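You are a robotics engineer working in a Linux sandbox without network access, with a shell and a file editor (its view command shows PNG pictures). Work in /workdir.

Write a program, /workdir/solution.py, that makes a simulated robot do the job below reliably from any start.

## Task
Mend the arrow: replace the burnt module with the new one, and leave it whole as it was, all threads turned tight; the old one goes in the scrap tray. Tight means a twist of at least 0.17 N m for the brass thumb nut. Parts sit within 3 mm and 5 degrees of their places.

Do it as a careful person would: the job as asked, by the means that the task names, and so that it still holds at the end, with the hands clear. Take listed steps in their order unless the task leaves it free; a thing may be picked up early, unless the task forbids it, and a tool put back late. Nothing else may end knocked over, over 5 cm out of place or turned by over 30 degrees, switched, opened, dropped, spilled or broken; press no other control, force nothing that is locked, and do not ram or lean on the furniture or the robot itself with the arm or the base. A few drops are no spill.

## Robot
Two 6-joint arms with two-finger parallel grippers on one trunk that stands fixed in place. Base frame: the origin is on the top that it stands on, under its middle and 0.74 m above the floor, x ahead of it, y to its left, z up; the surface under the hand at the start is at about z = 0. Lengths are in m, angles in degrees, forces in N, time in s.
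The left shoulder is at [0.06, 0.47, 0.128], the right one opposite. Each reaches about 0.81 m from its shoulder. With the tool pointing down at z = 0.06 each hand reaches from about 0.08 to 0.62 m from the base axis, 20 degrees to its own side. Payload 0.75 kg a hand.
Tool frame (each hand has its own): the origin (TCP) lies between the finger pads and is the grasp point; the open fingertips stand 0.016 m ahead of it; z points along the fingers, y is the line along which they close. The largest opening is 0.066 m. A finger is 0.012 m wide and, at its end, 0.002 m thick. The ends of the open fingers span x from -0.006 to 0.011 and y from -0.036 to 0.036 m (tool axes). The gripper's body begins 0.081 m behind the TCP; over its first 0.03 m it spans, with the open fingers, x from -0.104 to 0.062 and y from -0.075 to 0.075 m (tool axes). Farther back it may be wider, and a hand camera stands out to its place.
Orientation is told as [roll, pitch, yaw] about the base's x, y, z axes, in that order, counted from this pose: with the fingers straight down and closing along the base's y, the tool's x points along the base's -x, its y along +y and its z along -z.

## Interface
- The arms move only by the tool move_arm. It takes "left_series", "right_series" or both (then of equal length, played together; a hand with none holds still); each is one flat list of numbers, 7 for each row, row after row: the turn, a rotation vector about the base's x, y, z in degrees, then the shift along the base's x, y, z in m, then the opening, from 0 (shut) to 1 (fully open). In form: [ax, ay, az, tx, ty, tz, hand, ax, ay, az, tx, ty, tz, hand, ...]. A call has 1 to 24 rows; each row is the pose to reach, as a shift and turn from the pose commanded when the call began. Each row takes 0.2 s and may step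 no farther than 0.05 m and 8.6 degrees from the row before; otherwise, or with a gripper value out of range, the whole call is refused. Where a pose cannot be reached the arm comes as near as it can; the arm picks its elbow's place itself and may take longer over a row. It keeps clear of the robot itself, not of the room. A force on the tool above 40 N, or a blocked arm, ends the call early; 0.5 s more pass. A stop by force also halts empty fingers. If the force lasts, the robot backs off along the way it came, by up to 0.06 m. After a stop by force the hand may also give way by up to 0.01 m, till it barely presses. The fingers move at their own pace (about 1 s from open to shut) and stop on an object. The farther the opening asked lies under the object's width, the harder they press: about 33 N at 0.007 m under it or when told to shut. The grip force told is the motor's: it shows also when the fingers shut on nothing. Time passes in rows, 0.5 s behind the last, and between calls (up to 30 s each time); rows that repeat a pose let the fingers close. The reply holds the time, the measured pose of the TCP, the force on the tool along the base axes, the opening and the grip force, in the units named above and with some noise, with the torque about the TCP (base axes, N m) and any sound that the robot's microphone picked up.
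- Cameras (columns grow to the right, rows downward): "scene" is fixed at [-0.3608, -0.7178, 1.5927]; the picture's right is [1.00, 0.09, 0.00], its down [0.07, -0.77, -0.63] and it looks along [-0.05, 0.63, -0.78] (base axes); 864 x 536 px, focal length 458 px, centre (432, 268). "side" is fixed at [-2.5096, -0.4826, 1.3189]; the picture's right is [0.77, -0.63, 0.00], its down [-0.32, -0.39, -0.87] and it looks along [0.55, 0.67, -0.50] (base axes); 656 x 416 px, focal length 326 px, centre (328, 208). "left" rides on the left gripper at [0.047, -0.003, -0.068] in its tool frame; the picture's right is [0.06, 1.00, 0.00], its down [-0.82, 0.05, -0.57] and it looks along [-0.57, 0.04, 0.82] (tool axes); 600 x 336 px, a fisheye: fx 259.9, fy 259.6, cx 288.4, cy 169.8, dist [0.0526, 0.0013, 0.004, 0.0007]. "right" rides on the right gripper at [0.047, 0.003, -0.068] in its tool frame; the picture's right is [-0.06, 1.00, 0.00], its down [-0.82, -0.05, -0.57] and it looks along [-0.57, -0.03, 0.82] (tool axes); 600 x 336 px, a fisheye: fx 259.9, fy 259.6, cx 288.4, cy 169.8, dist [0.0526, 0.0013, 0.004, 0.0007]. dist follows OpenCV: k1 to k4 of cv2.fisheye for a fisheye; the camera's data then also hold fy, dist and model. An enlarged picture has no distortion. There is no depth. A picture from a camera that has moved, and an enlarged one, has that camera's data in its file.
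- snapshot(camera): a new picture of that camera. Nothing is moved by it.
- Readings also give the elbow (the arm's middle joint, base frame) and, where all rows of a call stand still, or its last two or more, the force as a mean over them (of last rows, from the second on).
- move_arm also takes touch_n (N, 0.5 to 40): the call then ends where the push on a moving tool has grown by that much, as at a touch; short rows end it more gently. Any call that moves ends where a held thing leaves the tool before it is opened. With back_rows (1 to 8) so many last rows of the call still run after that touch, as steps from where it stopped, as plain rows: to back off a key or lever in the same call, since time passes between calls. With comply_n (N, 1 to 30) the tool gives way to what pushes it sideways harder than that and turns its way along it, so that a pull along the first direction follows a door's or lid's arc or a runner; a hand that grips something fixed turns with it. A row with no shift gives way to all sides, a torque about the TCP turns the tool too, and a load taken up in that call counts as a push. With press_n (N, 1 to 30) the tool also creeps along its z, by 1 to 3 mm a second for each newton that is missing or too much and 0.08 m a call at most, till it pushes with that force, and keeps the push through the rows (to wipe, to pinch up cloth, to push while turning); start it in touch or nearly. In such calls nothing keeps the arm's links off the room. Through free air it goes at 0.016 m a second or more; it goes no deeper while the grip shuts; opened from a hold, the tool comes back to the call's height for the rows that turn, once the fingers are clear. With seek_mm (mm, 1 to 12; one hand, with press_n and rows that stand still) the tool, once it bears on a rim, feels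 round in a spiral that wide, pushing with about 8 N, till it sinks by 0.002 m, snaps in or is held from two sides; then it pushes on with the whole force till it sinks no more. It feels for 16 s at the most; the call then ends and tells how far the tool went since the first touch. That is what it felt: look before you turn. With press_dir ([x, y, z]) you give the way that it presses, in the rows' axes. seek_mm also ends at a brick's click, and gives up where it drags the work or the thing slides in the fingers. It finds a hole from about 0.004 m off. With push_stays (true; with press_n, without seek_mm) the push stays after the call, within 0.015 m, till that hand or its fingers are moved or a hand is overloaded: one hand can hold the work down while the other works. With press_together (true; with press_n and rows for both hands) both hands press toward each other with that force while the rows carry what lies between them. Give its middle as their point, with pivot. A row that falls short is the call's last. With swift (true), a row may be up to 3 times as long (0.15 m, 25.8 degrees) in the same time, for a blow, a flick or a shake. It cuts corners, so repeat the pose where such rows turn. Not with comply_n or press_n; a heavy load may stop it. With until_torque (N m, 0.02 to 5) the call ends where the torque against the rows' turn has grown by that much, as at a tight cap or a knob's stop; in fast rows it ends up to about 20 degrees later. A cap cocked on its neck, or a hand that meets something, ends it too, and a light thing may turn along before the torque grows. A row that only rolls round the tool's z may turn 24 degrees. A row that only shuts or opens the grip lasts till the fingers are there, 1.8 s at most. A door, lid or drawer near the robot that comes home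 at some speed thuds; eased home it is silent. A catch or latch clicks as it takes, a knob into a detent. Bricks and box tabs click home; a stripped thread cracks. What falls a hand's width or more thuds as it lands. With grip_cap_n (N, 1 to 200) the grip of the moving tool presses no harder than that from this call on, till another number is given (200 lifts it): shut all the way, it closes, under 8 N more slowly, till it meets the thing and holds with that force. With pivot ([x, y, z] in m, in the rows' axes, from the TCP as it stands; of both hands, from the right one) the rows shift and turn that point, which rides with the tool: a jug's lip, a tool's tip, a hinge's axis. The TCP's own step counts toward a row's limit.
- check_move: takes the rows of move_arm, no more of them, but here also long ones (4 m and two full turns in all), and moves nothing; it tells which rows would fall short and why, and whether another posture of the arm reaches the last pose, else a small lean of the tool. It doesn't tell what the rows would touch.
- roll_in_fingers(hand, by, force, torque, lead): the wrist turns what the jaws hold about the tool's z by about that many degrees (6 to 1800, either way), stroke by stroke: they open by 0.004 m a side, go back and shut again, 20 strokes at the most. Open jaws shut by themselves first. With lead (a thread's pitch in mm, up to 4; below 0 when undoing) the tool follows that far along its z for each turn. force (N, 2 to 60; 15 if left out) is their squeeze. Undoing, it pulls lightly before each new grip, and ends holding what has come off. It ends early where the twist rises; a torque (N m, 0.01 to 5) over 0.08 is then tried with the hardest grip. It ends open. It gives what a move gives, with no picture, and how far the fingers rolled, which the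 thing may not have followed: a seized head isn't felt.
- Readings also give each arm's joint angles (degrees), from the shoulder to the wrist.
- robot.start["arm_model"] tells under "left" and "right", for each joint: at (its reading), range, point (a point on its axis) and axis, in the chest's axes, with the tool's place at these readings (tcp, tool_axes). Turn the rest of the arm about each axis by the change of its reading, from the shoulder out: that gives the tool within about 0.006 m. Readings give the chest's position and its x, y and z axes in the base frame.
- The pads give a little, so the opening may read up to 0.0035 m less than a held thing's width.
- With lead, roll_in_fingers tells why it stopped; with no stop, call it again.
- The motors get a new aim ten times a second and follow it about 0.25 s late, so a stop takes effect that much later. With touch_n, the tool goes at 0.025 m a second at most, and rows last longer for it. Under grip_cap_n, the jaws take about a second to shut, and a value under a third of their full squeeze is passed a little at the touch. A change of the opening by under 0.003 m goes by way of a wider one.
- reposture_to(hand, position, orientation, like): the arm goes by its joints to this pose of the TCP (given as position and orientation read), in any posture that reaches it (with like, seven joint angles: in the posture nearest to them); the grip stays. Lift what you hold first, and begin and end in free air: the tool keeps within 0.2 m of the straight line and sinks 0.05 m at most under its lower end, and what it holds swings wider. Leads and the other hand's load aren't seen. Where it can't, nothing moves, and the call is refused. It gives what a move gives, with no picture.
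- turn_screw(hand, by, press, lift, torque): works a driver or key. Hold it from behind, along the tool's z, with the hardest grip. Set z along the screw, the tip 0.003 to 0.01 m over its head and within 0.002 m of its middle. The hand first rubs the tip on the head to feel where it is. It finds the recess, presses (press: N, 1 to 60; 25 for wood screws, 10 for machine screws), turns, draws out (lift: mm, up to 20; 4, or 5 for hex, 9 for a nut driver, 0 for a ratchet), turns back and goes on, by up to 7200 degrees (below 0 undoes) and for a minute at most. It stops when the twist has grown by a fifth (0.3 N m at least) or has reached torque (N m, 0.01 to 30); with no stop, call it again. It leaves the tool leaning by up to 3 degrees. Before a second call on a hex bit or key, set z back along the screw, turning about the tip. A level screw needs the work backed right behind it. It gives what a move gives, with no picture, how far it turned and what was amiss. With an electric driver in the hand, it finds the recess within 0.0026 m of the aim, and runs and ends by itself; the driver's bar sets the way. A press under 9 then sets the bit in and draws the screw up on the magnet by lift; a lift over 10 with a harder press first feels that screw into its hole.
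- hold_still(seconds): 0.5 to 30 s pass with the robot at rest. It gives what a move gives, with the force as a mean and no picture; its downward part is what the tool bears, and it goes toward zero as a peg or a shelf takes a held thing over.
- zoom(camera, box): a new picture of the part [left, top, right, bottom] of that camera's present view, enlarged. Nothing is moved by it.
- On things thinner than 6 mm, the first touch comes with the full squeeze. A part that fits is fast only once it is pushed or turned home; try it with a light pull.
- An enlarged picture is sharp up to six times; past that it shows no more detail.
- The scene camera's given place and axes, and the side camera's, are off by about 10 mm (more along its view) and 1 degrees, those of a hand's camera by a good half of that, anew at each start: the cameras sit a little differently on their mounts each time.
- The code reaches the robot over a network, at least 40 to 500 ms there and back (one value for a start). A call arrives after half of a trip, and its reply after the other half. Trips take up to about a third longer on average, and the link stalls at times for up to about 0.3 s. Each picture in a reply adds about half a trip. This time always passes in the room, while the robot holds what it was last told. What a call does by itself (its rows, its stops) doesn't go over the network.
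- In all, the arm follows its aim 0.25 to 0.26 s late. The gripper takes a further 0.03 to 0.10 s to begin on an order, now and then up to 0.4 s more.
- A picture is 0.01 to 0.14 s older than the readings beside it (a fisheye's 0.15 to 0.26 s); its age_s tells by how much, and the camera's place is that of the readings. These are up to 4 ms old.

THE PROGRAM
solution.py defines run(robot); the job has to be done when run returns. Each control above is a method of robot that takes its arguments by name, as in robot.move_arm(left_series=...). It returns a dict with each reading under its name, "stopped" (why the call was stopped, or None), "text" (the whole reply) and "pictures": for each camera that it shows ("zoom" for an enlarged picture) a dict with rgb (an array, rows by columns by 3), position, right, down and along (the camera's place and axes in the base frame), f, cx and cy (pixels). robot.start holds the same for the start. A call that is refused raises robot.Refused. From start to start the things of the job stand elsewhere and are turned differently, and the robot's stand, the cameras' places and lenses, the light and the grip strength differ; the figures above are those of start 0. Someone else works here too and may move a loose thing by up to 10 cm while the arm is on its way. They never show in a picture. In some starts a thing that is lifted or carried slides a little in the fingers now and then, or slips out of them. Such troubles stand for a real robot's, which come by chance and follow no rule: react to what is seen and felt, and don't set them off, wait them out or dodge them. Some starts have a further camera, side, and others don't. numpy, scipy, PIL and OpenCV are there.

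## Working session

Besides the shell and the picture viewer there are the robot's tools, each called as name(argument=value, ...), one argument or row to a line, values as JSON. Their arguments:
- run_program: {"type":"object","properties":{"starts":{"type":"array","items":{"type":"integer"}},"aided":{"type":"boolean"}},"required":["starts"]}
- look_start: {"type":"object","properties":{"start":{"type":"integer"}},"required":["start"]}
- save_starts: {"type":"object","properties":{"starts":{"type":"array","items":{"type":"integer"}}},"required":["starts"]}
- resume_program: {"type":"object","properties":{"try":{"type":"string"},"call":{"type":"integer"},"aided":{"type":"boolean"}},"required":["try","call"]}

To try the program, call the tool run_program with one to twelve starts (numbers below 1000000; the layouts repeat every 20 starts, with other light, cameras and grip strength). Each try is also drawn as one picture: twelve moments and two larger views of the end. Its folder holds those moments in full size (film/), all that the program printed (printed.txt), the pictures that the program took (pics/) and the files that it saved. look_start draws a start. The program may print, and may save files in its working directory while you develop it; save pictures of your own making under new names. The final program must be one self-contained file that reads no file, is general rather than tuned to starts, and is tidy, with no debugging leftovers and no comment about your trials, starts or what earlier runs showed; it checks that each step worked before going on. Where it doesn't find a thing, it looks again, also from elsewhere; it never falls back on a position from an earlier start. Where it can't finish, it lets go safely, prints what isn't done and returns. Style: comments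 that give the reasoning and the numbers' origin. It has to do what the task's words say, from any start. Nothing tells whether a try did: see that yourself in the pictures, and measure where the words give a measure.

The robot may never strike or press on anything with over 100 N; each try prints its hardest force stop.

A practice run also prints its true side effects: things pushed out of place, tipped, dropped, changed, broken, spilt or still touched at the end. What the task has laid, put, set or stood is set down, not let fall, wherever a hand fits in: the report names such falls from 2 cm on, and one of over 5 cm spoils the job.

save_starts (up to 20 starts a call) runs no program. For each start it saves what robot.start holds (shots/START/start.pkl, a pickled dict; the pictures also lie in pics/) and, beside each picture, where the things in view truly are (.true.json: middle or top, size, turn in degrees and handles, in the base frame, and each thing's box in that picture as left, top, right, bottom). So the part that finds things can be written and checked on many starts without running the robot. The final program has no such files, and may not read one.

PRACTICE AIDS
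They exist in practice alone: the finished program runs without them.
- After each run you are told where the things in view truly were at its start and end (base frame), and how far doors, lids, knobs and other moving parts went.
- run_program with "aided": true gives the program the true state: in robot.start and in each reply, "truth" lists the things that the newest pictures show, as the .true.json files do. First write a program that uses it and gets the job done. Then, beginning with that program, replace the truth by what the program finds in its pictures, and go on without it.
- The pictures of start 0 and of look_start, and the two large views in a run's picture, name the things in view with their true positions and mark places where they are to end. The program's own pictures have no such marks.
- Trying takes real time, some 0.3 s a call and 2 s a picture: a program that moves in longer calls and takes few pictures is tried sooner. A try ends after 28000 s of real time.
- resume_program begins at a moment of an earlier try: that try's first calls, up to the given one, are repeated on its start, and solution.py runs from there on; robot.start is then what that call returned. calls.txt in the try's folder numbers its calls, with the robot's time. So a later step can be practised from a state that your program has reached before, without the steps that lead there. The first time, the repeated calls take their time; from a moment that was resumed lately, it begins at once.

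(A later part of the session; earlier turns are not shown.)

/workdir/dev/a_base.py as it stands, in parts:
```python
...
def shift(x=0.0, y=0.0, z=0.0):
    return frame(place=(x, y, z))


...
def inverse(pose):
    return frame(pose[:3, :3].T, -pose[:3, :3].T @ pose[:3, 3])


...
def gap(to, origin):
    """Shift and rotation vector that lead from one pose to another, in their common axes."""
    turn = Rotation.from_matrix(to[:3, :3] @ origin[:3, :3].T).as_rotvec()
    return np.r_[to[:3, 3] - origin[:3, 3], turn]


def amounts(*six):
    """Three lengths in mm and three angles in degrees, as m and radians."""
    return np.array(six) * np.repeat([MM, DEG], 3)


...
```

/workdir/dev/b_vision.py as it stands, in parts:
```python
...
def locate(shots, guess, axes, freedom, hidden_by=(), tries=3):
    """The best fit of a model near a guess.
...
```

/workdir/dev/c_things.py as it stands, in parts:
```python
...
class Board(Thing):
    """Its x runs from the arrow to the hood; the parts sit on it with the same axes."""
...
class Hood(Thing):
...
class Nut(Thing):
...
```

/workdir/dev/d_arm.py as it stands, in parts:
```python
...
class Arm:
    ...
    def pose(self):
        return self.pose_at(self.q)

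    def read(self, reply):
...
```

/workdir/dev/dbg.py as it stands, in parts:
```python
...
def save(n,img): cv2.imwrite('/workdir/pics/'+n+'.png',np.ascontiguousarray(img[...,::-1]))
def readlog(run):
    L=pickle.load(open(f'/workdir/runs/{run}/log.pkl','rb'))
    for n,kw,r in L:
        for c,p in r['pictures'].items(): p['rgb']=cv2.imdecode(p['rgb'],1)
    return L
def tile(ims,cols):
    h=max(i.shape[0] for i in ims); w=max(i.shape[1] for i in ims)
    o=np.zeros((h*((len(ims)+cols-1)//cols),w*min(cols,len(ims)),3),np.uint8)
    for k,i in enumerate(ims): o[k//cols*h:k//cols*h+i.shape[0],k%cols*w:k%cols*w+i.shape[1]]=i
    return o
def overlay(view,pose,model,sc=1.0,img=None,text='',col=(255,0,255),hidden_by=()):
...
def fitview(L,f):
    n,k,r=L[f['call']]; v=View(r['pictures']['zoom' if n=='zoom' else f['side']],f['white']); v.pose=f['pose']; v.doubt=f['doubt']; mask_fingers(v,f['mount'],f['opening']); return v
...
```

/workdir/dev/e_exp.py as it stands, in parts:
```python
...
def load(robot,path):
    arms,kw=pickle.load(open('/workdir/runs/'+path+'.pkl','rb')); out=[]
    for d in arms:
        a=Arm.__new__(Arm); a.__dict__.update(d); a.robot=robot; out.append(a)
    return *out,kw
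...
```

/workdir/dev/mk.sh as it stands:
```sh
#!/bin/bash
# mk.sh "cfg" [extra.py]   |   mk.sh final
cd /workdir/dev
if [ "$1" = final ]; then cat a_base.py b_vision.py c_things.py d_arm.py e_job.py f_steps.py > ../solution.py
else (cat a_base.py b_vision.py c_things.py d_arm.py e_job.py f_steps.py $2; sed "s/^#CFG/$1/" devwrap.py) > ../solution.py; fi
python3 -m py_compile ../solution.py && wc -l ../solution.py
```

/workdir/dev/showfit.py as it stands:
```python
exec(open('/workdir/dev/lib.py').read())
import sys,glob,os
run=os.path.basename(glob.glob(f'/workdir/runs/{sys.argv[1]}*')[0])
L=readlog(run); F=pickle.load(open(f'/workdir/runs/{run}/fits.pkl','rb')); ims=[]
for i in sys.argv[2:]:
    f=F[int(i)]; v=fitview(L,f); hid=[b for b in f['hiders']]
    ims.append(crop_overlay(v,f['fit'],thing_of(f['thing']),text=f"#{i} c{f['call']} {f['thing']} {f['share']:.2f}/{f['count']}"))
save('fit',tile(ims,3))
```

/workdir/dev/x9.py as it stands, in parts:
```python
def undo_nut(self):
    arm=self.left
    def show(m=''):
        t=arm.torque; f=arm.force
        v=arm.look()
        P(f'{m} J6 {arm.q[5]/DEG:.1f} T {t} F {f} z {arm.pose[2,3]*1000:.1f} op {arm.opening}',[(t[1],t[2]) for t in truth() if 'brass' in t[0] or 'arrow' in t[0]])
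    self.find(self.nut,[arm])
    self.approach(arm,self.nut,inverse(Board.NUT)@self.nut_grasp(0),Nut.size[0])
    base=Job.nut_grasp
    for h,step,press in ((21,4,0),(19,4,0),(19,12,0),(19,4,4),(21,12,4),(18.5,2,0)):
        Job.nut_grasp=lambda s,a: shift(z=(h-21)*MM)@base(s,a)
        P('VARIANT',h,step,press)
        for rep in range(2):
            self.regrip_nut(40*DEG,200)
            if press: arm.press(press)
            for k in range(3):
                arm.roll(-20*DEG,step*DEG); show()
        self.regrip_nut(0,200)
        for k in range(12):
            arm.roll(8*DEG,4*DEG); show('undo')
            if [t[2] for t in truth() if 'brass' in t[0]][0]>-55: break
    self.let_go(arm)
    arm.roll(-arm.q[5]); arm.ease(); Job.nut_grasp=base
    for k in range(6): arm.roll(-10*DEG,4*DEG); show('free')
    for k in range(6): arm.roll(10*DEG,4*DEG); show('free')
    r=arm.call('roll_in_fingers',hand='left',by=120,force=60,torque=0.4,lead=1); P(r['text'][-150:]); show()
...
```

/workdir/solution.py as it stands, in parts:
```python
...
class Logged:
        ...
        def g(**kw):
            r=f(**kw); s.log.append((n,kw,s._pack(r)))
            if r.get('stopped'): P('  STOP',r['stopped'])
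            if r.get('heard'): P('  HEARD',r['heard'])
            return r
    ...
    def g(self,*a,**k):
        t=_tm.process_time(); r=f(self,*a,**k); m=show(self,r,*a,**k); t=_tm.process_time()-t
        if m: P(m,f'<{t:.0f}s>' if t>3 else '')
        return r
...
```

resume_program(
  try="021_start16",
  call=51,
  aided=true,
)

```text
start 16: the program crashed; ended at 157 s after 9 calls; force stops 0; side effects: none; picture: runs/031_start16/film.png
truly, at the start (base frame, m): arrow sign board middle [0.227, 0.157, 0.024], turned -63.0 degrees; grey hood middle [0.261, 0.09, 0.026], turned -63.0 degrees; new module middle [0.163, -0.119, 0.01], turned 80.0 degrees; brass thumb nut middle [0.239, 0.079, 0.047], turned -63.0 degrees; scrap tray top [0.276, -0.152, 0.004], turned 82.0 degrees; scrap tray middle [0.276, -0.152, 0.012], turned 82.0 degrees; arrow sign leaflet middle [0.571, -0.008, 0.133], turned -90.0 degrees; yellow neon reel middle [0.545, 0.405, 0.018], turned -138.0 degrees; blue neon vee middle [0.294, -0.315, 0.008], turned -86.0 degrees; orange neon curl middle [0.391, -0.34, 0.008], turned -98.0 degrees; long blue neon stroke middle [0.195, -0.315, 0.008], turned -93.0 degrees
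truly, at the end (base frame, m): arrow sign board middle [0.227, 0.157, 0.024], turned -63.0 degrees; grey hood middle [0.261, 0.09, 0.026], turned -63.0 degrees; new module middle [0.163, -0.119, 0.01], turned 80.0 degrees; brass thumb nut middle [0.239, 0.079, 0.047], turned -63.0 degrees; scrap tray top [0.276, -0.152, 0.004], turned 82.0 degrees; marked clear plate middle [0.27, -0.53, 0.005], turned -90.0 degrees; scrap tray middle [0.276, -0.152, 0.012], turned 82.0 degrees; blue neon vee middle [0.294, -0.315, 0.008], turned -86.0 degrees; long blue neon stroke middle [0.195, -0.315, 0.008], turned -93.0 degrees; orange neon curl middle [0.391, -0.34, 0.008], turned -98.0 degrees; arrow sign leaflet middle [0.571, -0.008, 0.133], turned -90.0 degrees; gel glue bottle middle [0.385, -0.725, 0.061], turned -90.0 degrees; cocktail sign leaflet middle [0.569, -0.53, 0.133], turned -90.0 degrees; yellow neon reel middle [0.545, 0.405, 0.018], turned -138.0 degrees
[0] ===== undo_nut
[1] travel right (260.0,-446.5,220.0,y0.0,t0.0) miss [ 4.03 -0.28  1.27  0.06  0.47 -0.06] q [  4. -30. 119.   7.  92.   7.] sag [ 0.21  0.17  1.28 -0.13 -2.19  0.68] 
[2] travel left (240.9,79.8,110.0,y0.2,t0.0) miss [-3.22  1.86 -7.95  1.19  0.5   0.12] q [65. 17. 91.  2. 73. 68.] sag [-0.11 -0.82  0.62  0.01 -1.37 -0.05] 
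[3]   fit#0 sign 0.97/178 (229.3,158.9,0.1,y-63.3,t0.1) d=[ 0.03  0.94  0.14 -0.04  0.13 -0.28] 
[3] FOUND thumb nut (240.7,80.7,40.2,y-63.3,t0.1) back 0.360 
[4] travel left (240.7,80.7,90.2,y-67.2,t0.1) miss [-0.47  0.29  0.43  0.01 -0.04  0.31] q [65. 18. 93.  3. 69.  0.] sag [-0.17 -0.71  0.53  0.05 -1.38 -0.43] 
[5]   fit#1 sign 0.98/65 (229.3,158.7,0.4,y-63.1,t0.2) d=[-0.06 -0.19  0.41 -0.11 -0.12  0.23] 
[6]   settle [ 0.02 -0.47  0.89 -0.27  0.07 -0.29] 
[7]   fit#2 sign 1.00/49 (229.5,158.4,0.5,y-63.3,t0.0) d=[ 0.26 -0.32  0.46 -0.04 -0.01 -0.14] 
[8]   settle [-0.34  0.31 -0.83 -0.06  0.04 -0.18] 
[9]   fit#3 sign 1.00/28 (229.7,158.2,0.5,y-63.4,t0.1) d=[ 0.2  -0.25  0.54 -0.03 -0.05 -0.11] 
[9]   settle [-0.35  0.58 -0.89 -0.07  0.09 -0.07] 
Traceback (most recent call last):
  File "solution.py", line 1770, in g
    try: f(job)
         ~^^^^^
  File "solution.py", line 1675, in undo_nut
    base=Job.nut_grasp
         ^^^^^^^^^^^^^
AttributeError: 'function' object has no attribute 'nut_grasp'
Traceback (most recent call last):
  File "solution.py", line 1778, in run
    try: _run(_R)
         ~~~~^^^^
  File "solution.py", line 1662, in run
    step(job)
    ~~~~^^^^^
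  File "solution.py", line 1770, in g
    try: f(job)
         ~^^^^^
  File "solution.py", line 1675, in undo_nut
    base=Job.nut_grasp
         ^^^^^^^^^^^^^
AttributeError: 'function' object has no attribute 'nut_grasp'
```

```bash
cd /workdir/runs; grep -v "fit#\|settle\|  roll\|off_seat\|nut height\|travel" 031_start16/printed.txt | sed 's/\[0\.2[0-9]*, 0\.[01][0-9]*, /[/g' | cut -c1-170
```

```text
[0] ===== undo_nut
[3] FOUND thumb nut (240.7,80.7,40.2,y-63.3,t0.1) back 0.360 
Traceback (most recent call last):
  File "solution.py", line 1770, in g
    try: f(job)
         ~^^^^^
  File "solution.py", line 1675, in undo_nut
    base=Job.nut_grasp
         ^^^^^^^^^^^^^
AttributeError: 'function' object has no attribute 'nut_grasp'
Traceback (most recent call last):
  File "solution.py", line 1778, in run
    try: _run(_R)
         ~~~~^^^^
  File "solution.py", line 1662, in run
    step(job)
    ~~~~^^^^^
  File "solution.py", line 1770, in g
    try: f(job)
         ~^^^^^
  File "solution.py", line 1675, in undo_nut
    base=Job.nut_grasp
         ^^^^^^^^^^^^^
AttributeError: 'function' object has no attribute 'nut_grasp'
```

```bash
cd /workdir/dev; sed -i 's/base=Job.nut_grasp/base=_Job.nut_grasp/; s/ Job.nut_grasp=/ _Job.nut_grasp=/g' x9.py
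./mk.sh "RESUME=('021_start16',0);UNTIL=1" x9.py
```

```text
1779 ../solution.py
```

resume_program(
  try="021_start16",
  call=51,
  aided=true,
)

```text
start 16: the program ran to its end; ended at 205 s after 43 calls; force stops 0; side effects: none; picture: runs/032_start16/film.png
truly, at the start (base frame, m): arrow sign board middle [0.227, 0.157, 0.024], turned -63.0 degrees; grey hood middle [0.261, 0.09, 0.026], turned -63.0 degrees; new module middle [0.163, -0.119, 0.01], turned 80.0 degrees; brass thumb nut middle [0.239, 0.079, 0.047], turned -63.0 degrees; scrap tray top [0.276, -0.152, 0.004], turned 82.0 degrees; scrap tray middle [0.276, -0.152, 0.012], turned 82.0 degrees; arrow sign leaflet middle [0.571, -0.008, 0.133], turned -90.0 degrees; yellow neon reel middle [0.545, 0.405, 0.018], turned -138.0 degrees; blue neon vee middle [0.294, -0.315, 0.008], turned -86.0 degrees; orange neon curl middle [0.391, -0.34, 0.008], turned -98.0 degrees; long blue neon stroke middle [0.195, -0.315, 0.008], turned -93.0 degrees
truly, at the end (base frame, m): arrow sign board middle [0.239, 0.152, 0.024], turned -70.0 degrees; grey hood middle [0.265, 0.081, 0.026], turned -70.0 degrees; new module middle [0.163, -0.119, 0.01], turned 80.0 degrees; brass thumb nut middle [0.242, 0.073, 0.047], turned -84.0 degrees; scrap tray top [0.276, -0.152, 0.004], turned 82.0 degrees; marked clear plate middle [0.27, -0.53, 0.005], turned -90.0 degrees; scrap tray middle [0.276, -0.152, 0.012], turned 82.0 degrees; blue neon vee middle [0.294, -0.315, 0.008], turned -86.0 degrees; long blue neon stroke middle [0.195, -0.315, 0.008], turned -93.0 degrees; orange neon curl middle [0.391, -0.34, 0.008], turned -98.0 degrees; arrow sign leaflet middle [0.571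, -0.008, 0.133], turned -90.0 degrees; gel glue bottle middle [0.385, -0.725, 0.061], turned -90.0 degrees; cocktail sign leaflet middle [0.569, -0.53, 0.133], turned -90.0 degrees
2.2  4.8  1.1] T [-0.12 -0.17  0.45] op 0.0238 
[18]  J6 0.6 T [-0.12 -0.17  0.45] F [-2.2  4.8  1.1] z 60.3 op 0.0238 [([0.227, 0.157, 0.024], -63.0), ([0.239, 0.079, 0.047], -75.0)]
[19]   roll -20 -> (240.9,83.9,60.0,y-87.3,t0.6) J6 -20.0 lead -0.28 F [-1.8  3.6  4.9] T [ 0.09 -0.19  0.28] op 0.0231 
[20]  J6 -20.0 T [ 0.09 -0.19  0.28] F [-1.8  3.6  4.9] z 60.0 op 0.0231 [([0.23, 0.156, 0.024], -65.0), ([0.239, 0.078, 0.047], -78.0)]
[25]   fit#6 sign 0.92/87 (232.5,157.6,0.6,y-65.0,t0.1) d=[ 3.05 -0.91  0.57  0.04 -0.07 -1.79] 
[25]   fit#7 thumb nut 0.85/68 (241.6,79.1,40.2,y-65.0,t0.1) d=[0.19 0.11 0.05 0.02 0.08 0.  ] 
[25]   off_seat thumb nut [-0.01  0.22  0.05 -0.06  0.05  0.  ] 
[30]   settle [-0.48  0.27 -0.47  0.19 -0.14 -0.06] 
[31] GRIP thumb nut left 0.0238 (241.7,78.8,60.8,y-27.7,t0.4) 
[31]   nut height -0.32 board (232.5,157.6,0.6,y-65.0,t0.1) 
[32]   roll -20 -> (240.9,78.5,60.7,y-46.5,t0.1) J6 20.9 lead -0.82 F [-3.5  5.   2.4] T [-0.05 -0.12  0.44] op 0.0238 
[33]  J6 20.9 T [-0.05 -0.12  0.44] F [-3.5  5.   2.4] z 60.7 op 0.0238 [([0.235, 0.155, 0.024], -68.0), ([0.24, 0.076, 0.047], -81.0)]
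[34]   roll -20 -> (241.6,79.3,60.7,y-66.5,t0.4) J6 1.0 lead -0.93 F [-2.2  5.1  3.1] T [0.13 0.17 0.3 ] op 0.0234 
[35]  J6 1.0 T [0.13 0.17 0.3 ] F [-2.2  5.1  3.1] z 60.7 op 0.0234 [([0.239, 0.153, 0.024], -70.0), ([0.241, 0.074, 0.047], -83.0)]
[36]   roll -20 -> (243.3,80.8,60.7,y-86.7,t0.6) J6 -19.3 lead -0.63 F [0.5 1.1 5.9] T [0.26 0.01 0.22] op 0.0221 
[37]  J6 -19.3 T [0.26 0.01 0.22] F [0.5 1.1 5.9] z 60.7 op 0.0221 [([0.239, 0.152, 0.024], -70.0), ([0.242, 0.073, 0.047], -84.0)]
[42]   fit#9 sign 1.00/25 (239.2,159.8,0.5,y-69.9,t0.1) d=[ 6.71  2.27  0.49 -0.01 -0.07 -4.82] 
[42]   off_seat thumb nut None 
Traceback (most recent call last):
  File "solution.py", line 1770, in g
    try: f(job)
         ~^^^^^
  File "solution.py", line 1684, in undo_nut
    self.regrip_nut(0,200)
    ~~~~~~~~~~~~~~~^^^^^^^
  File "solution.py", line 1723, in g
    t=_tm.process_time(); r=f(self,*a,**k); m=show(self,r,*a,**k); t=_tm.process_time()-t
                            ~^^^^^^^^^^^^^
  File "solution.py", line 1501, in regrip_nut
    raise Moved('the nut does not show on the stud')
<run_path>.Moved: the nut does not show on the stud
Stopped: the nut does not show on the stud. Not done: x; taking off the hood; putting the burnt module in the scrap tray; fitting the new module; putting the hood back; tightening the thumb nut; clearing the hands.
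```

```bash
cd /workdir/runs; grep -v "fit#\|settle\|  roll\|off_seat\|nut height\|travel" 032_start16/printed.txt | sed 's/\[0\.2[0-9]*, 0\.[01][0-9]*, /[/g' | cut -c1-150
```

```text
[0] ===== undo_nut
[3] FOUND thumb nut (240.8,80.7,40.2,y-63.3,t0.1) back 0.360 
[10] VARIANT 21 4 0
[14] GRIP thumb nut left 0.0238 (241.3,80.1,60.6,y-27.6,t0.4) 
[16]  J6 20.4 T [0.11 0.05 0.29] F [ 0.9 -0.9  4.2] z 60.6 op 0.0238 [([0.024], -63.0), ([0.047], -71.0)]
[18]  J6 0.6 T [-0.12 -0.17  0.45] F [-2.2  4.8  1.1] z 60.3 op 0.0238 [([0.024], -63.0), ([0.047], -75.0)]
[20]  J6 -20.0 T [ 0.09 -0.19  0.28] F [-1.8  3.6  4.9] z 60.0 op 0.0231 [([0.024], -65.0), ([0.047], -78.0)]
[31] GRIP thumb nut left 0.0238 (241.7,78.8,60.8,y-27.7,t0.4) 
[33]  J6 20.9 T [-0.05 -0.12  0.44] F [-3.5  5.   2.4] z 60.7 op 0.0238 [([0.024], -68.0), ([0.047], -81.0)]
[35]  J6 1.0 T [0.13 0.17 0.3 ] F [-2.2  5.1  3.1] z 60.7 op 0.0234 [([0.024], -70.0), ([0.047], -83.0)]
[37]  J6 -19.3 T [0.26 0.01 0.22] F [0.5 1.1 5.9] z 60.7 op 0.0221 [([0.024], -70.0), ([0.047], -84.0)]
Traceback (most recent call last):
  File "solution.py", line 1770, in g
    try: f(job)
         ~^^^^^
  File "solution.py", line 1684, in undo_nut
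    self.regrip_nut(0,200)
    ~~~~~~~~~~~~~~~^^^^^^^
  File "solution.py", line 1723, in g
    t=_tm.process_time(); r=f(self,*a,**k); m=show(self,r,*a,**k); t=_tm.process_time()-t
                            ~^^^^^^^^^^^^^
  File "solution.py", line 1501, in regrip_nut
    raise Moved('the nut does not show on the stud')
<run_path>.Moved: the nut does not show on the stud
Stopped: the nut does not show on the stud. Not done: x; taking off the hood; putting the burnt module in the scrap tray; fitting the new module; putt
```

```bash
cd /workdir/dev; cat lib.py; sed -n 1,90p dbg.py; python3 showfit.py 032 3 6 7 9 10
```

```text
for f in ('a_base','b_vision','c_things','d_arm','dbg'): exec(open('/workdir/dev/'+f+'.py').read())
import pickle
class Fake:
    def __init__(s,L): s.start=L[0][2]
def cmds(L,side):
    A=Arm(Fake(L),side); C=frame(DOWN[:3,:3],A.pose[:3,3]); out=[]
    for i,(n,kw,r) in enumerate(L):
        if n=='move_arm' and kw.get(side+'_series'):
            s=np.array(kw[side+'_series']).reshape(-1,7)
            C=frame(spin(*s[-1,:3]*DEG)[:3,:3]@C[:3,:3],C[:3,3]+s[-1,3:6])
            q0=A.q; A.read(r); qc=A.joints_for(C,A.q)
            out.append((i,q0,A.q,qc,r))
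    return out
import pickle, cv2, numpy as np
np.set_printoptions(suppress=True,linewidth=200,precision=2)
def save(n,img): cv2.imwrite('/workdir/pics/'+n+'.png',np.ascontiguousarray(img[...,::-1]))
def readlog(run):
    L=pickle.load(open(f'/workdir/runs/{run}/log.pkl','rb'))
    for n,kw,r in L:
        for c,p in r['pictures'].items(): p['rgb']=cv2.imdecode(p['rgb'],1)
    return L
def tile(ims,cols):
    h=max(i.shape[0] for i in ims); w=max(i.shape[1] for i in ims)
    o=np.zeros((h*((len(ims)+cols-1)//cols),w*min(cols,len(ims)),3),np.uint8)
    for k,i in enumerate(ims): o[k//cols*h:k//cols*h+i.shape[0],k%cols*w:k%cols*w+i.shape[1]]=i
    return o
def overlay(view,pose,model,sc=1.0,img=None,text='',col=(255,0,255),hidden_by=()):
    if img is None:
        img=np.clip(view.rgb*210,0,255).astype(np.uint8); img[view.masked,2]=90
        img=cv2.resize(img,None,fx=sc,fy=sc,interpolation=cv2.INTER_CUBIC)
    if model is not None:
        rows=model(apply(inverse(pose),view.pose[:3,3])); P=apply(pose,rows[:,:3]); uv=view.pixels(P); ok=view.shows(uv)
        for box in hidden_by: ok&=~behind_box(view.pose[:3,3],P,*box,margin=.0015)
        if ok.any():
            rows=rows[ok]; uv=uv[ok]
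            q,n,w=seek_edges(view,inverse(view.pose)@pose,rows,0.006*view.focal[0]); good=(abs(((q-uv)*n).sum(1))/view.focal[0]<.004)&(w>.2)
            for p,g in zip((uv+.5)*sc-.5,good): cv2.circle(img,tuple(np.round(p*16).astype(int)),14,(0,255,0) if g else col,-1,cv2.LINE_AA,4)
    if text: cv2.putText(img,text,(4,img.shape[0]-6),0,.45,(255,255,0),1,cv2.LINE_AA)
    return img
def bundle(items,make,p0,sig,reaches=(.03,.02,.012,.008,.006,.006),posesig=(.01,.01,.01,.1,.1,.1)):
    # items: [views, pose, hidden(pose)->boxes, tag]; make(p,tag)->model ; rows must keep their count for fixed eye
    from scipy.optimize import least_squares
    names=list(p0); p=np.array([p0[k] for k in names],float); pp=p.copy(); sg=np.array([sig.get(k,5.) if isinstance(sig,dict) else sig for k in names])
    D=lambda p:dict(zip(names,p))
    for ang in reaches:
        F=[]
        for k,(views,pose,hid,tag) in enumerate(items):
            for v in views:
                eye=apply(inverse(pose),v.pose[:3,3]); rows=make(D(p),tag)(eye); P=apply(pose,rows[:,:3]); keep=v.shows(v.pixels(P))
                for box in hid(pose): keep&=~behind_box(v.pose[:3,3],P,*box,margin=.001)
                if not keep.any(): continue
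                spot,nrm,w=seek_edges(v,inverse(v.pose)@pose,rows[keep],ang*v.focal[0])
                G=[]
                for j in range(len(p)):
                    r2=make(D(p+np.eye(len(p))[j]*1e-3),tag)(eye)
                    G.append((r2[keep,:3]-rows[keep,:3])/1e-3 if len(r2)==len(rows) and abs(r2[:,:3]-rows[:,:3]).max()<1e-4 else np.zeros((keep.sum(),3)))
                F.append((k,v,rows[keep,:3],np.array(G),spot,nrm,w))
        n=len(p); x=np.zeros(n+6*len(items))
        def res(f,dp,six):
            k,v,P,G,spot,nrm,w=f
            return ((v.pixels(apply(items[k][1]@nudge(six),P+np.einsum('j,jni->ni',dp,G)))-spot)*nrm).sum(1)/v.focal[0]
        Js=[];rs=[]
        for f in F:
            r0=res(f,np.zeros(n),np.zeros(6)); J=np.zeros((len(r0),len(x)))
            for j in range(n): J[:,j]=(res(f,np.eye(n)[j]*1e-3,np.zeros(6))-r0)/1e-3
            for j in range(6): J[:,n+6*f[0]+j]=(res(f,np.zeros(n),np.eye(6)[j]*1e-6)-r0)/1e-6
            Js.append(J); rs.append(r0)
        J=np.vstack(Js); r0=np.concatenate(rs); w0=np.concatenate([f[-1] for f in F]); pr=np.r_[1/sg**2,np.tile(1/np.array(posesig)**2,len(items))]; x0=np.r_[p-pp,np.zeros(len(x)-n)]
        for it in range(8):
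            r=r0+J@x; sc=max(.002,ang/(1+it*.5)); w=w0/(1+(r/sc)**2)**2/sc**2/5; H=J.T@(J*w[:,None])+np.diag(pr)
            x=x-np.linalg.solve(H,J.T@(w*r)+pr*(x+x0))
        p=p+x[:n]
        for k in range(len(items)): items[k][1]=items[k][1]@nudge(x[n+6*k:n+6*k+6])
    r=r0+J@x; print('share',((abs(r)<.004)&(w0>.2)).mean(),'rms',np.sqrt(np.median(r[w0>.2]**2))*1.48)
    s=np.sqrt(np.diag(np.linalg.inv(H)))[:n]; print('  '.join(f'{k}={v:.2f}±{e:.2f}' for k,v,e in zip(names,p,s)))
    return D(p)
def views_of(run,arms,kinds=('snapshot',),first=0):
    out=[]
    for c,(n,k,r) in enumerate(readlog(run)):
        if n=='move_arm':
            for A in arms: A.read(r)
        if n in kinds and k['camera'] in('left','right') and c>=first:
            A=arms[k['camera']=='right']; v=View(r['pictures']['zoom' if n=='zoom' else A.side],getattr(A,'white',np.array([212.,210,184]))); v.pose=A.pose@A.mount; v.q=A.q; v.side=A.side; v.call=c; v.opening=A.opening; v.tool=A.pose; v.truth=r.get('truth'); mask_fingers(v,A.mount,A.opening); out.append(v)
    return out
def layouts():
    import json,glob; out=[]
    for s in range(20):
        T={}
        for f in glob.glob(f'/workdir/shots/{s}/pics/*.true.json'):
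            d=json.load(open(f)); d=d if isinstance(d,list) else d.get('things',d)
            T.update({t['name']:flat(*t['centre'][:2],t['yaw']*DEG) for t in d if 'centre' in t})
        out.append(T)
    return out
class Start:
    def __init__(s,k): s.start=pickle.load(open(f'/workdir/shots/{k}/start.pkl','rb'))
def fitview(L,f):
    n,k,r=L[f['call']]; v=View(r['pictures']['zoom' if n=='zoom' else f['side']],f['white']); v.pose=f['pose']; v.doubt=f['doubt']; mask_fingers(v,f['mount'],f['opening']); return v
def thing_of(name): return {t.name:t for t in (Board(),Tray(),NewModule(),Nut(),Hood(),BurntModule())}[name]
def crop_overlay(v,pose,thing,sc=4,half=None,text='',hidden_by=()):
    img=overlay(v,pose,thing.model,sc,hidden_by=hidden_by)
    rows=thing.model(apply(inverse(pose),v.pose[:3,3])); uv=v.pixels(apply(pose,rows[:,:3])); c=(uv.min(0)+uv.max(0))/2; h=half or int((uv.max(0)-uv.min(0)).max()/2*1.25+6)
    img=cv2.copyMakeBorder(img,2000,2000,2000,2000,0); x,y=(np.clip(c,0,600)*sc+2000).astype(int); h=min(int(h*sc),1500)
    img=cv2.resize(img[y-h:y+h,x-h:x+h],(440,440),interpolation=cv2.INTER_AREA); cv2.putText(img,text,(4,432),0,.5,(255,255,0),1,cv2.LINE_AA); return imgTraceback (most recent call last):
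  File "/workdir/dev/showfit.py", line 6, in <module>
    f=F[int(i)]; v=fitview(L,f); hid=[b for b in f['hiders']]
      ~^^^^^^^^
IndexError: list index out of range
```

View /workdir/pics/fit.png

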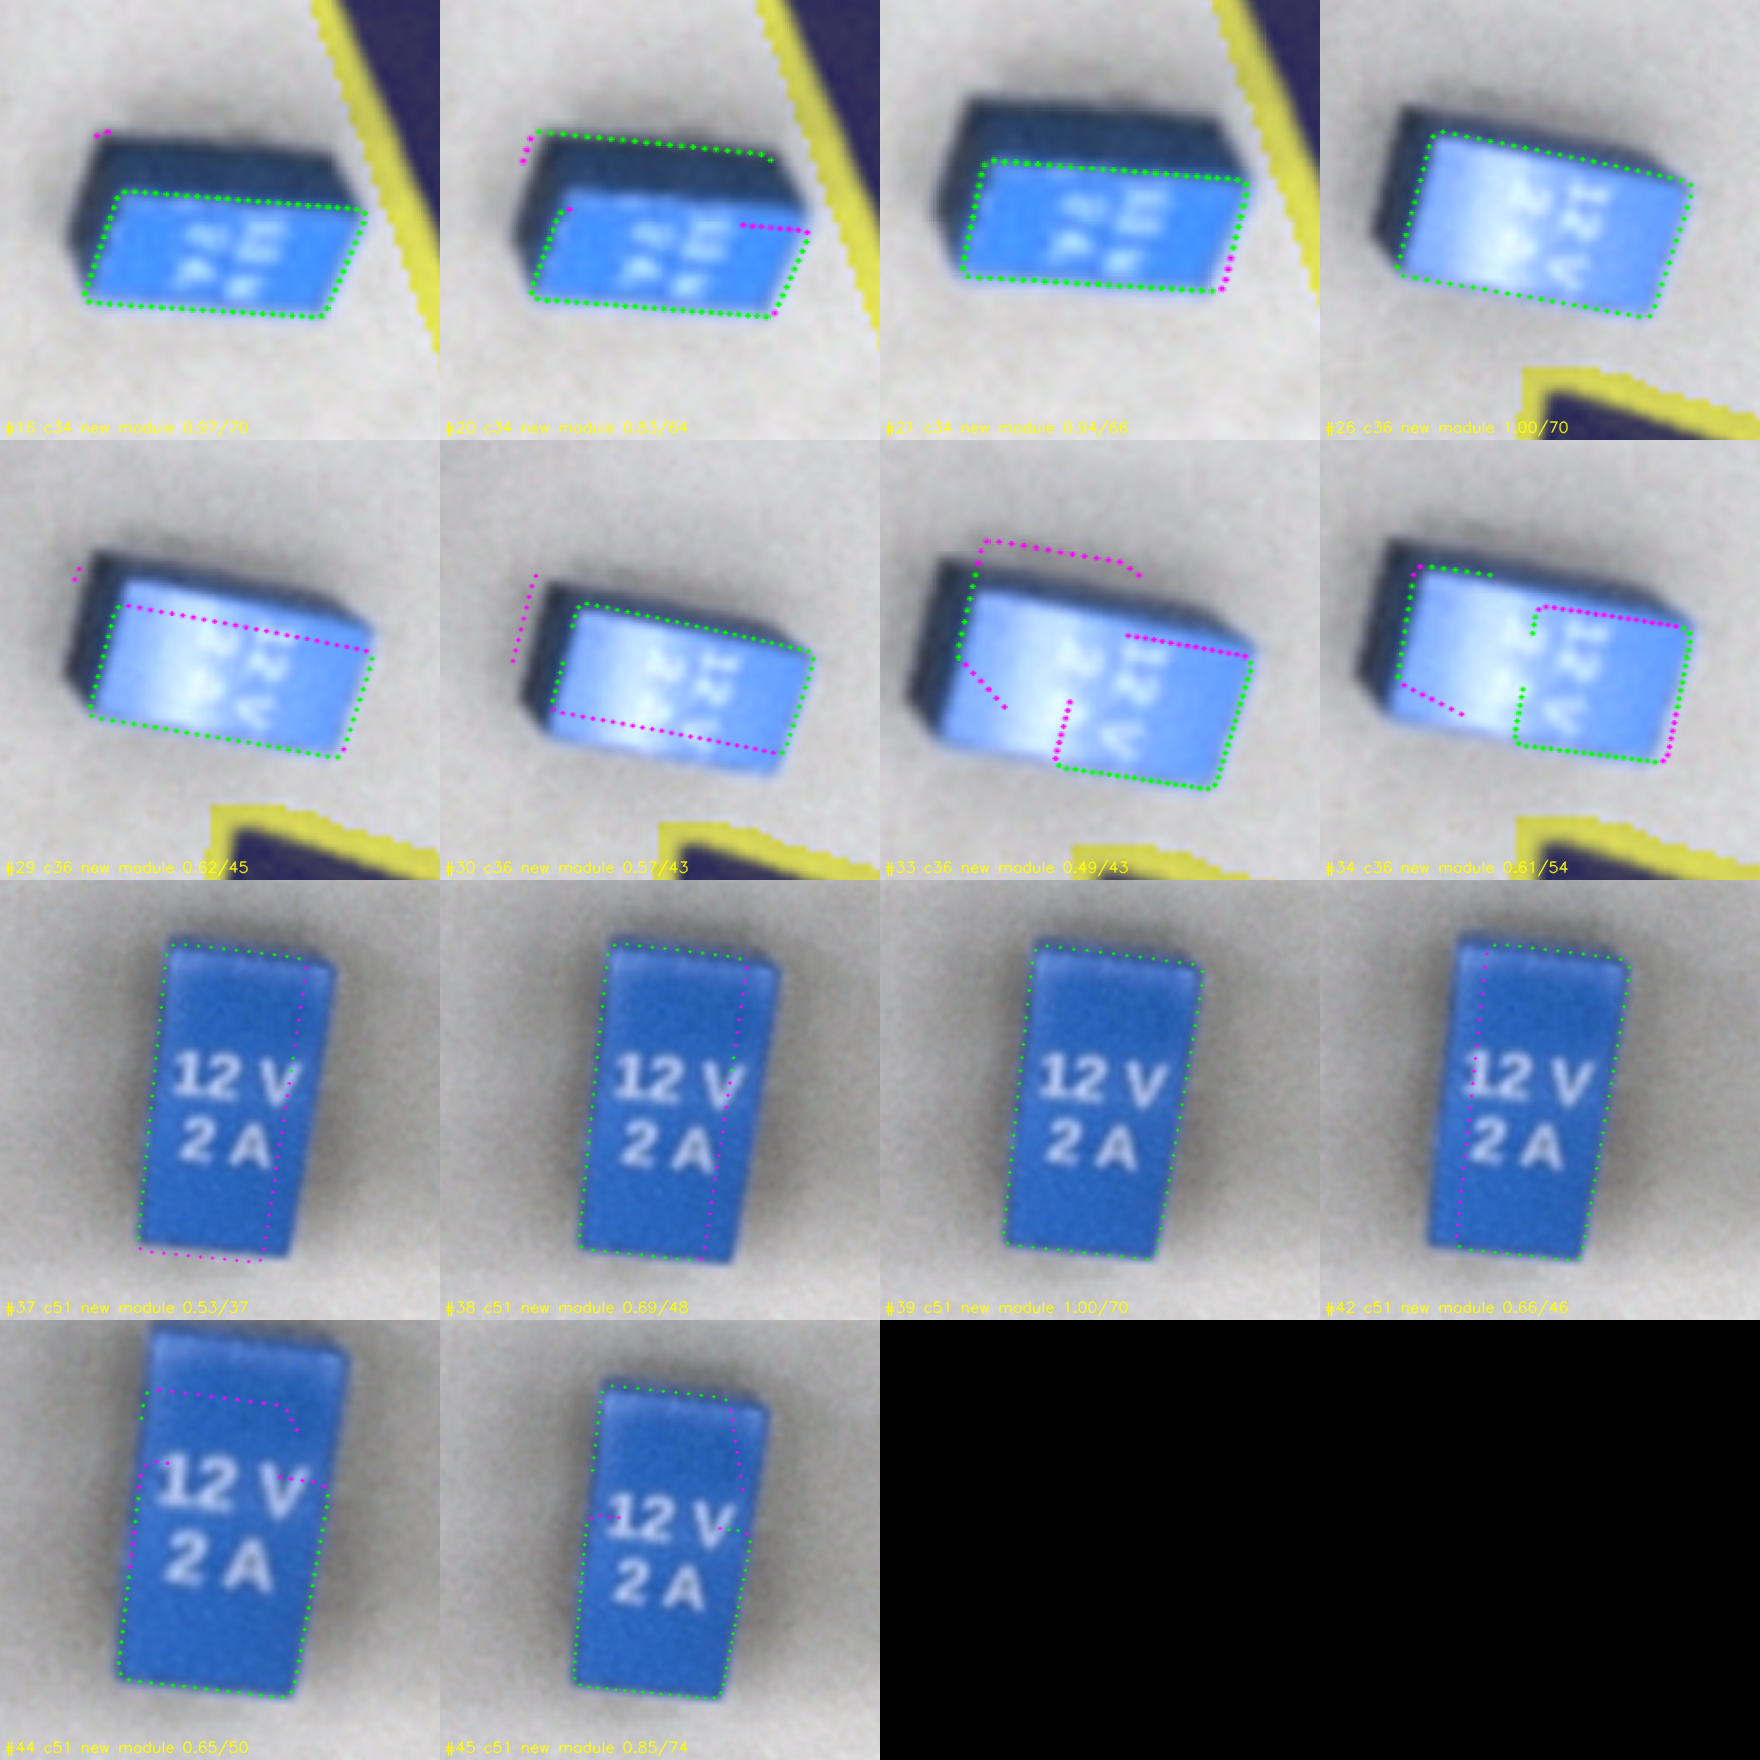

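```bash
cd /workdir/dev; cat > t40.py <<'EOF'
exec(open('/workdir/dev/lib.py').read())
import sys,glob,os
U=np.array([1000]*3+[57.3]*3)
ims=[]
for run,idx in (('032_start16',(3,6,9)),('021_start16',None),('027_start16',None)):
    L=readlog(run); F=pickle.load(open(f'/workdir/runs/{run}/fits.pkl','rb'))
    if idx is None: idx=[i for i,f in enumerate(F[:-1]) if f['thing']=='sign' and F[i+1]['thing']=='thumb nut' and F[i+1]['call']==f['call']][-4:-1]
    for i in idx:
        f=F[i]; v=fitview(L,f); h=Hood(); g=f['fit']@Board.HOOD
        hid=[(f['fit']@Board.NUT,Nut.size+[0,0,.004])]
        r=locate([(v,h.model)],g,g@shift(0,-.025,.028),amounts(4,4,.5,.2,.2,3),hid)
        print(run,i,f"board {f['share']:.2f}/{f['count']} hood {r.share:.2f}/{r.count}",gap(inverse(g)@r.pose@shift(0,-.025,.028),shift(0,-.025,.028))*U,np.sqrt(np.diag(r.covariance))*U)
        img=overlay(v,f['fit'],Board().model,1.1,hidden_by=[(g,Hood.size)],col=(255,0,0)); ims.append(overlay(v,r.pose,h.model,1.1,img,f'{run} {i}',hidden_by=hid))
save('fit',tile(ims,3))
EOF
python3 t40.py
```

```text
032_start16 3 board 1.00/28 hood 0.86/78 [-0.33 -0.08 -0.24  0.12 -0.02 -0.09] [0.24 0.19 0.27 0.36 0.38 0.19]
032_start16 6 board 0.92/87 hood 0.93/64 [-0.31 -0.21  0.15  0.01 -0.02 -0.13] [0.27 0.32 0.35 0.38 0.41 0.29]
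032_start16 9 board 1.00/25 hood 0.90/77 [ 6.74 -0.16 -0.19  0.07  0.02  0.1 ] [0.26 0.23 0.3  0.36 0.36 0.23]
021_start16 36 board 0.93/86 hood 0.93/89 [-0.93 -0.23  0.2   0.07 -0.05  0.11] [0.25 0.22 0.44 0.4  0.41 0.24]
021_start16 38 board 0.94/84 hood 0.91/89 [-0.93 -0.12  0.12  0.09 -0.05  0.15] [0.24 0.2  0.39 0.38 0.4  0.23]
021_start16 40 board 0.93/87 hood 0.90/94 [-0.74 -0.12  0.24  0.06 -0.04  0.18] [0.25 0.19 0.4  0.37 0.41 0.23]
027_start16 17 board 0.96/159 hood 0.96/55 [0.66 0.15 0.32 0.04 0.01 0.09] [0.27 0.26 0.34 0.41 0.42 0.28]
027_start16 19 board 0.95/158 hood 0.96/55 [0.62 0.21 0.26 0.04 0.   0.09] [0.27 0.26 0.34 0.41 0.42 0.28]
027_start16 21 board 0.94/156 hood 0.95/53 [0.65 0.17 0.26 0.04 0.02 0.06] [0.28 0.25 0.33 0.41 0.42 0.31]
```

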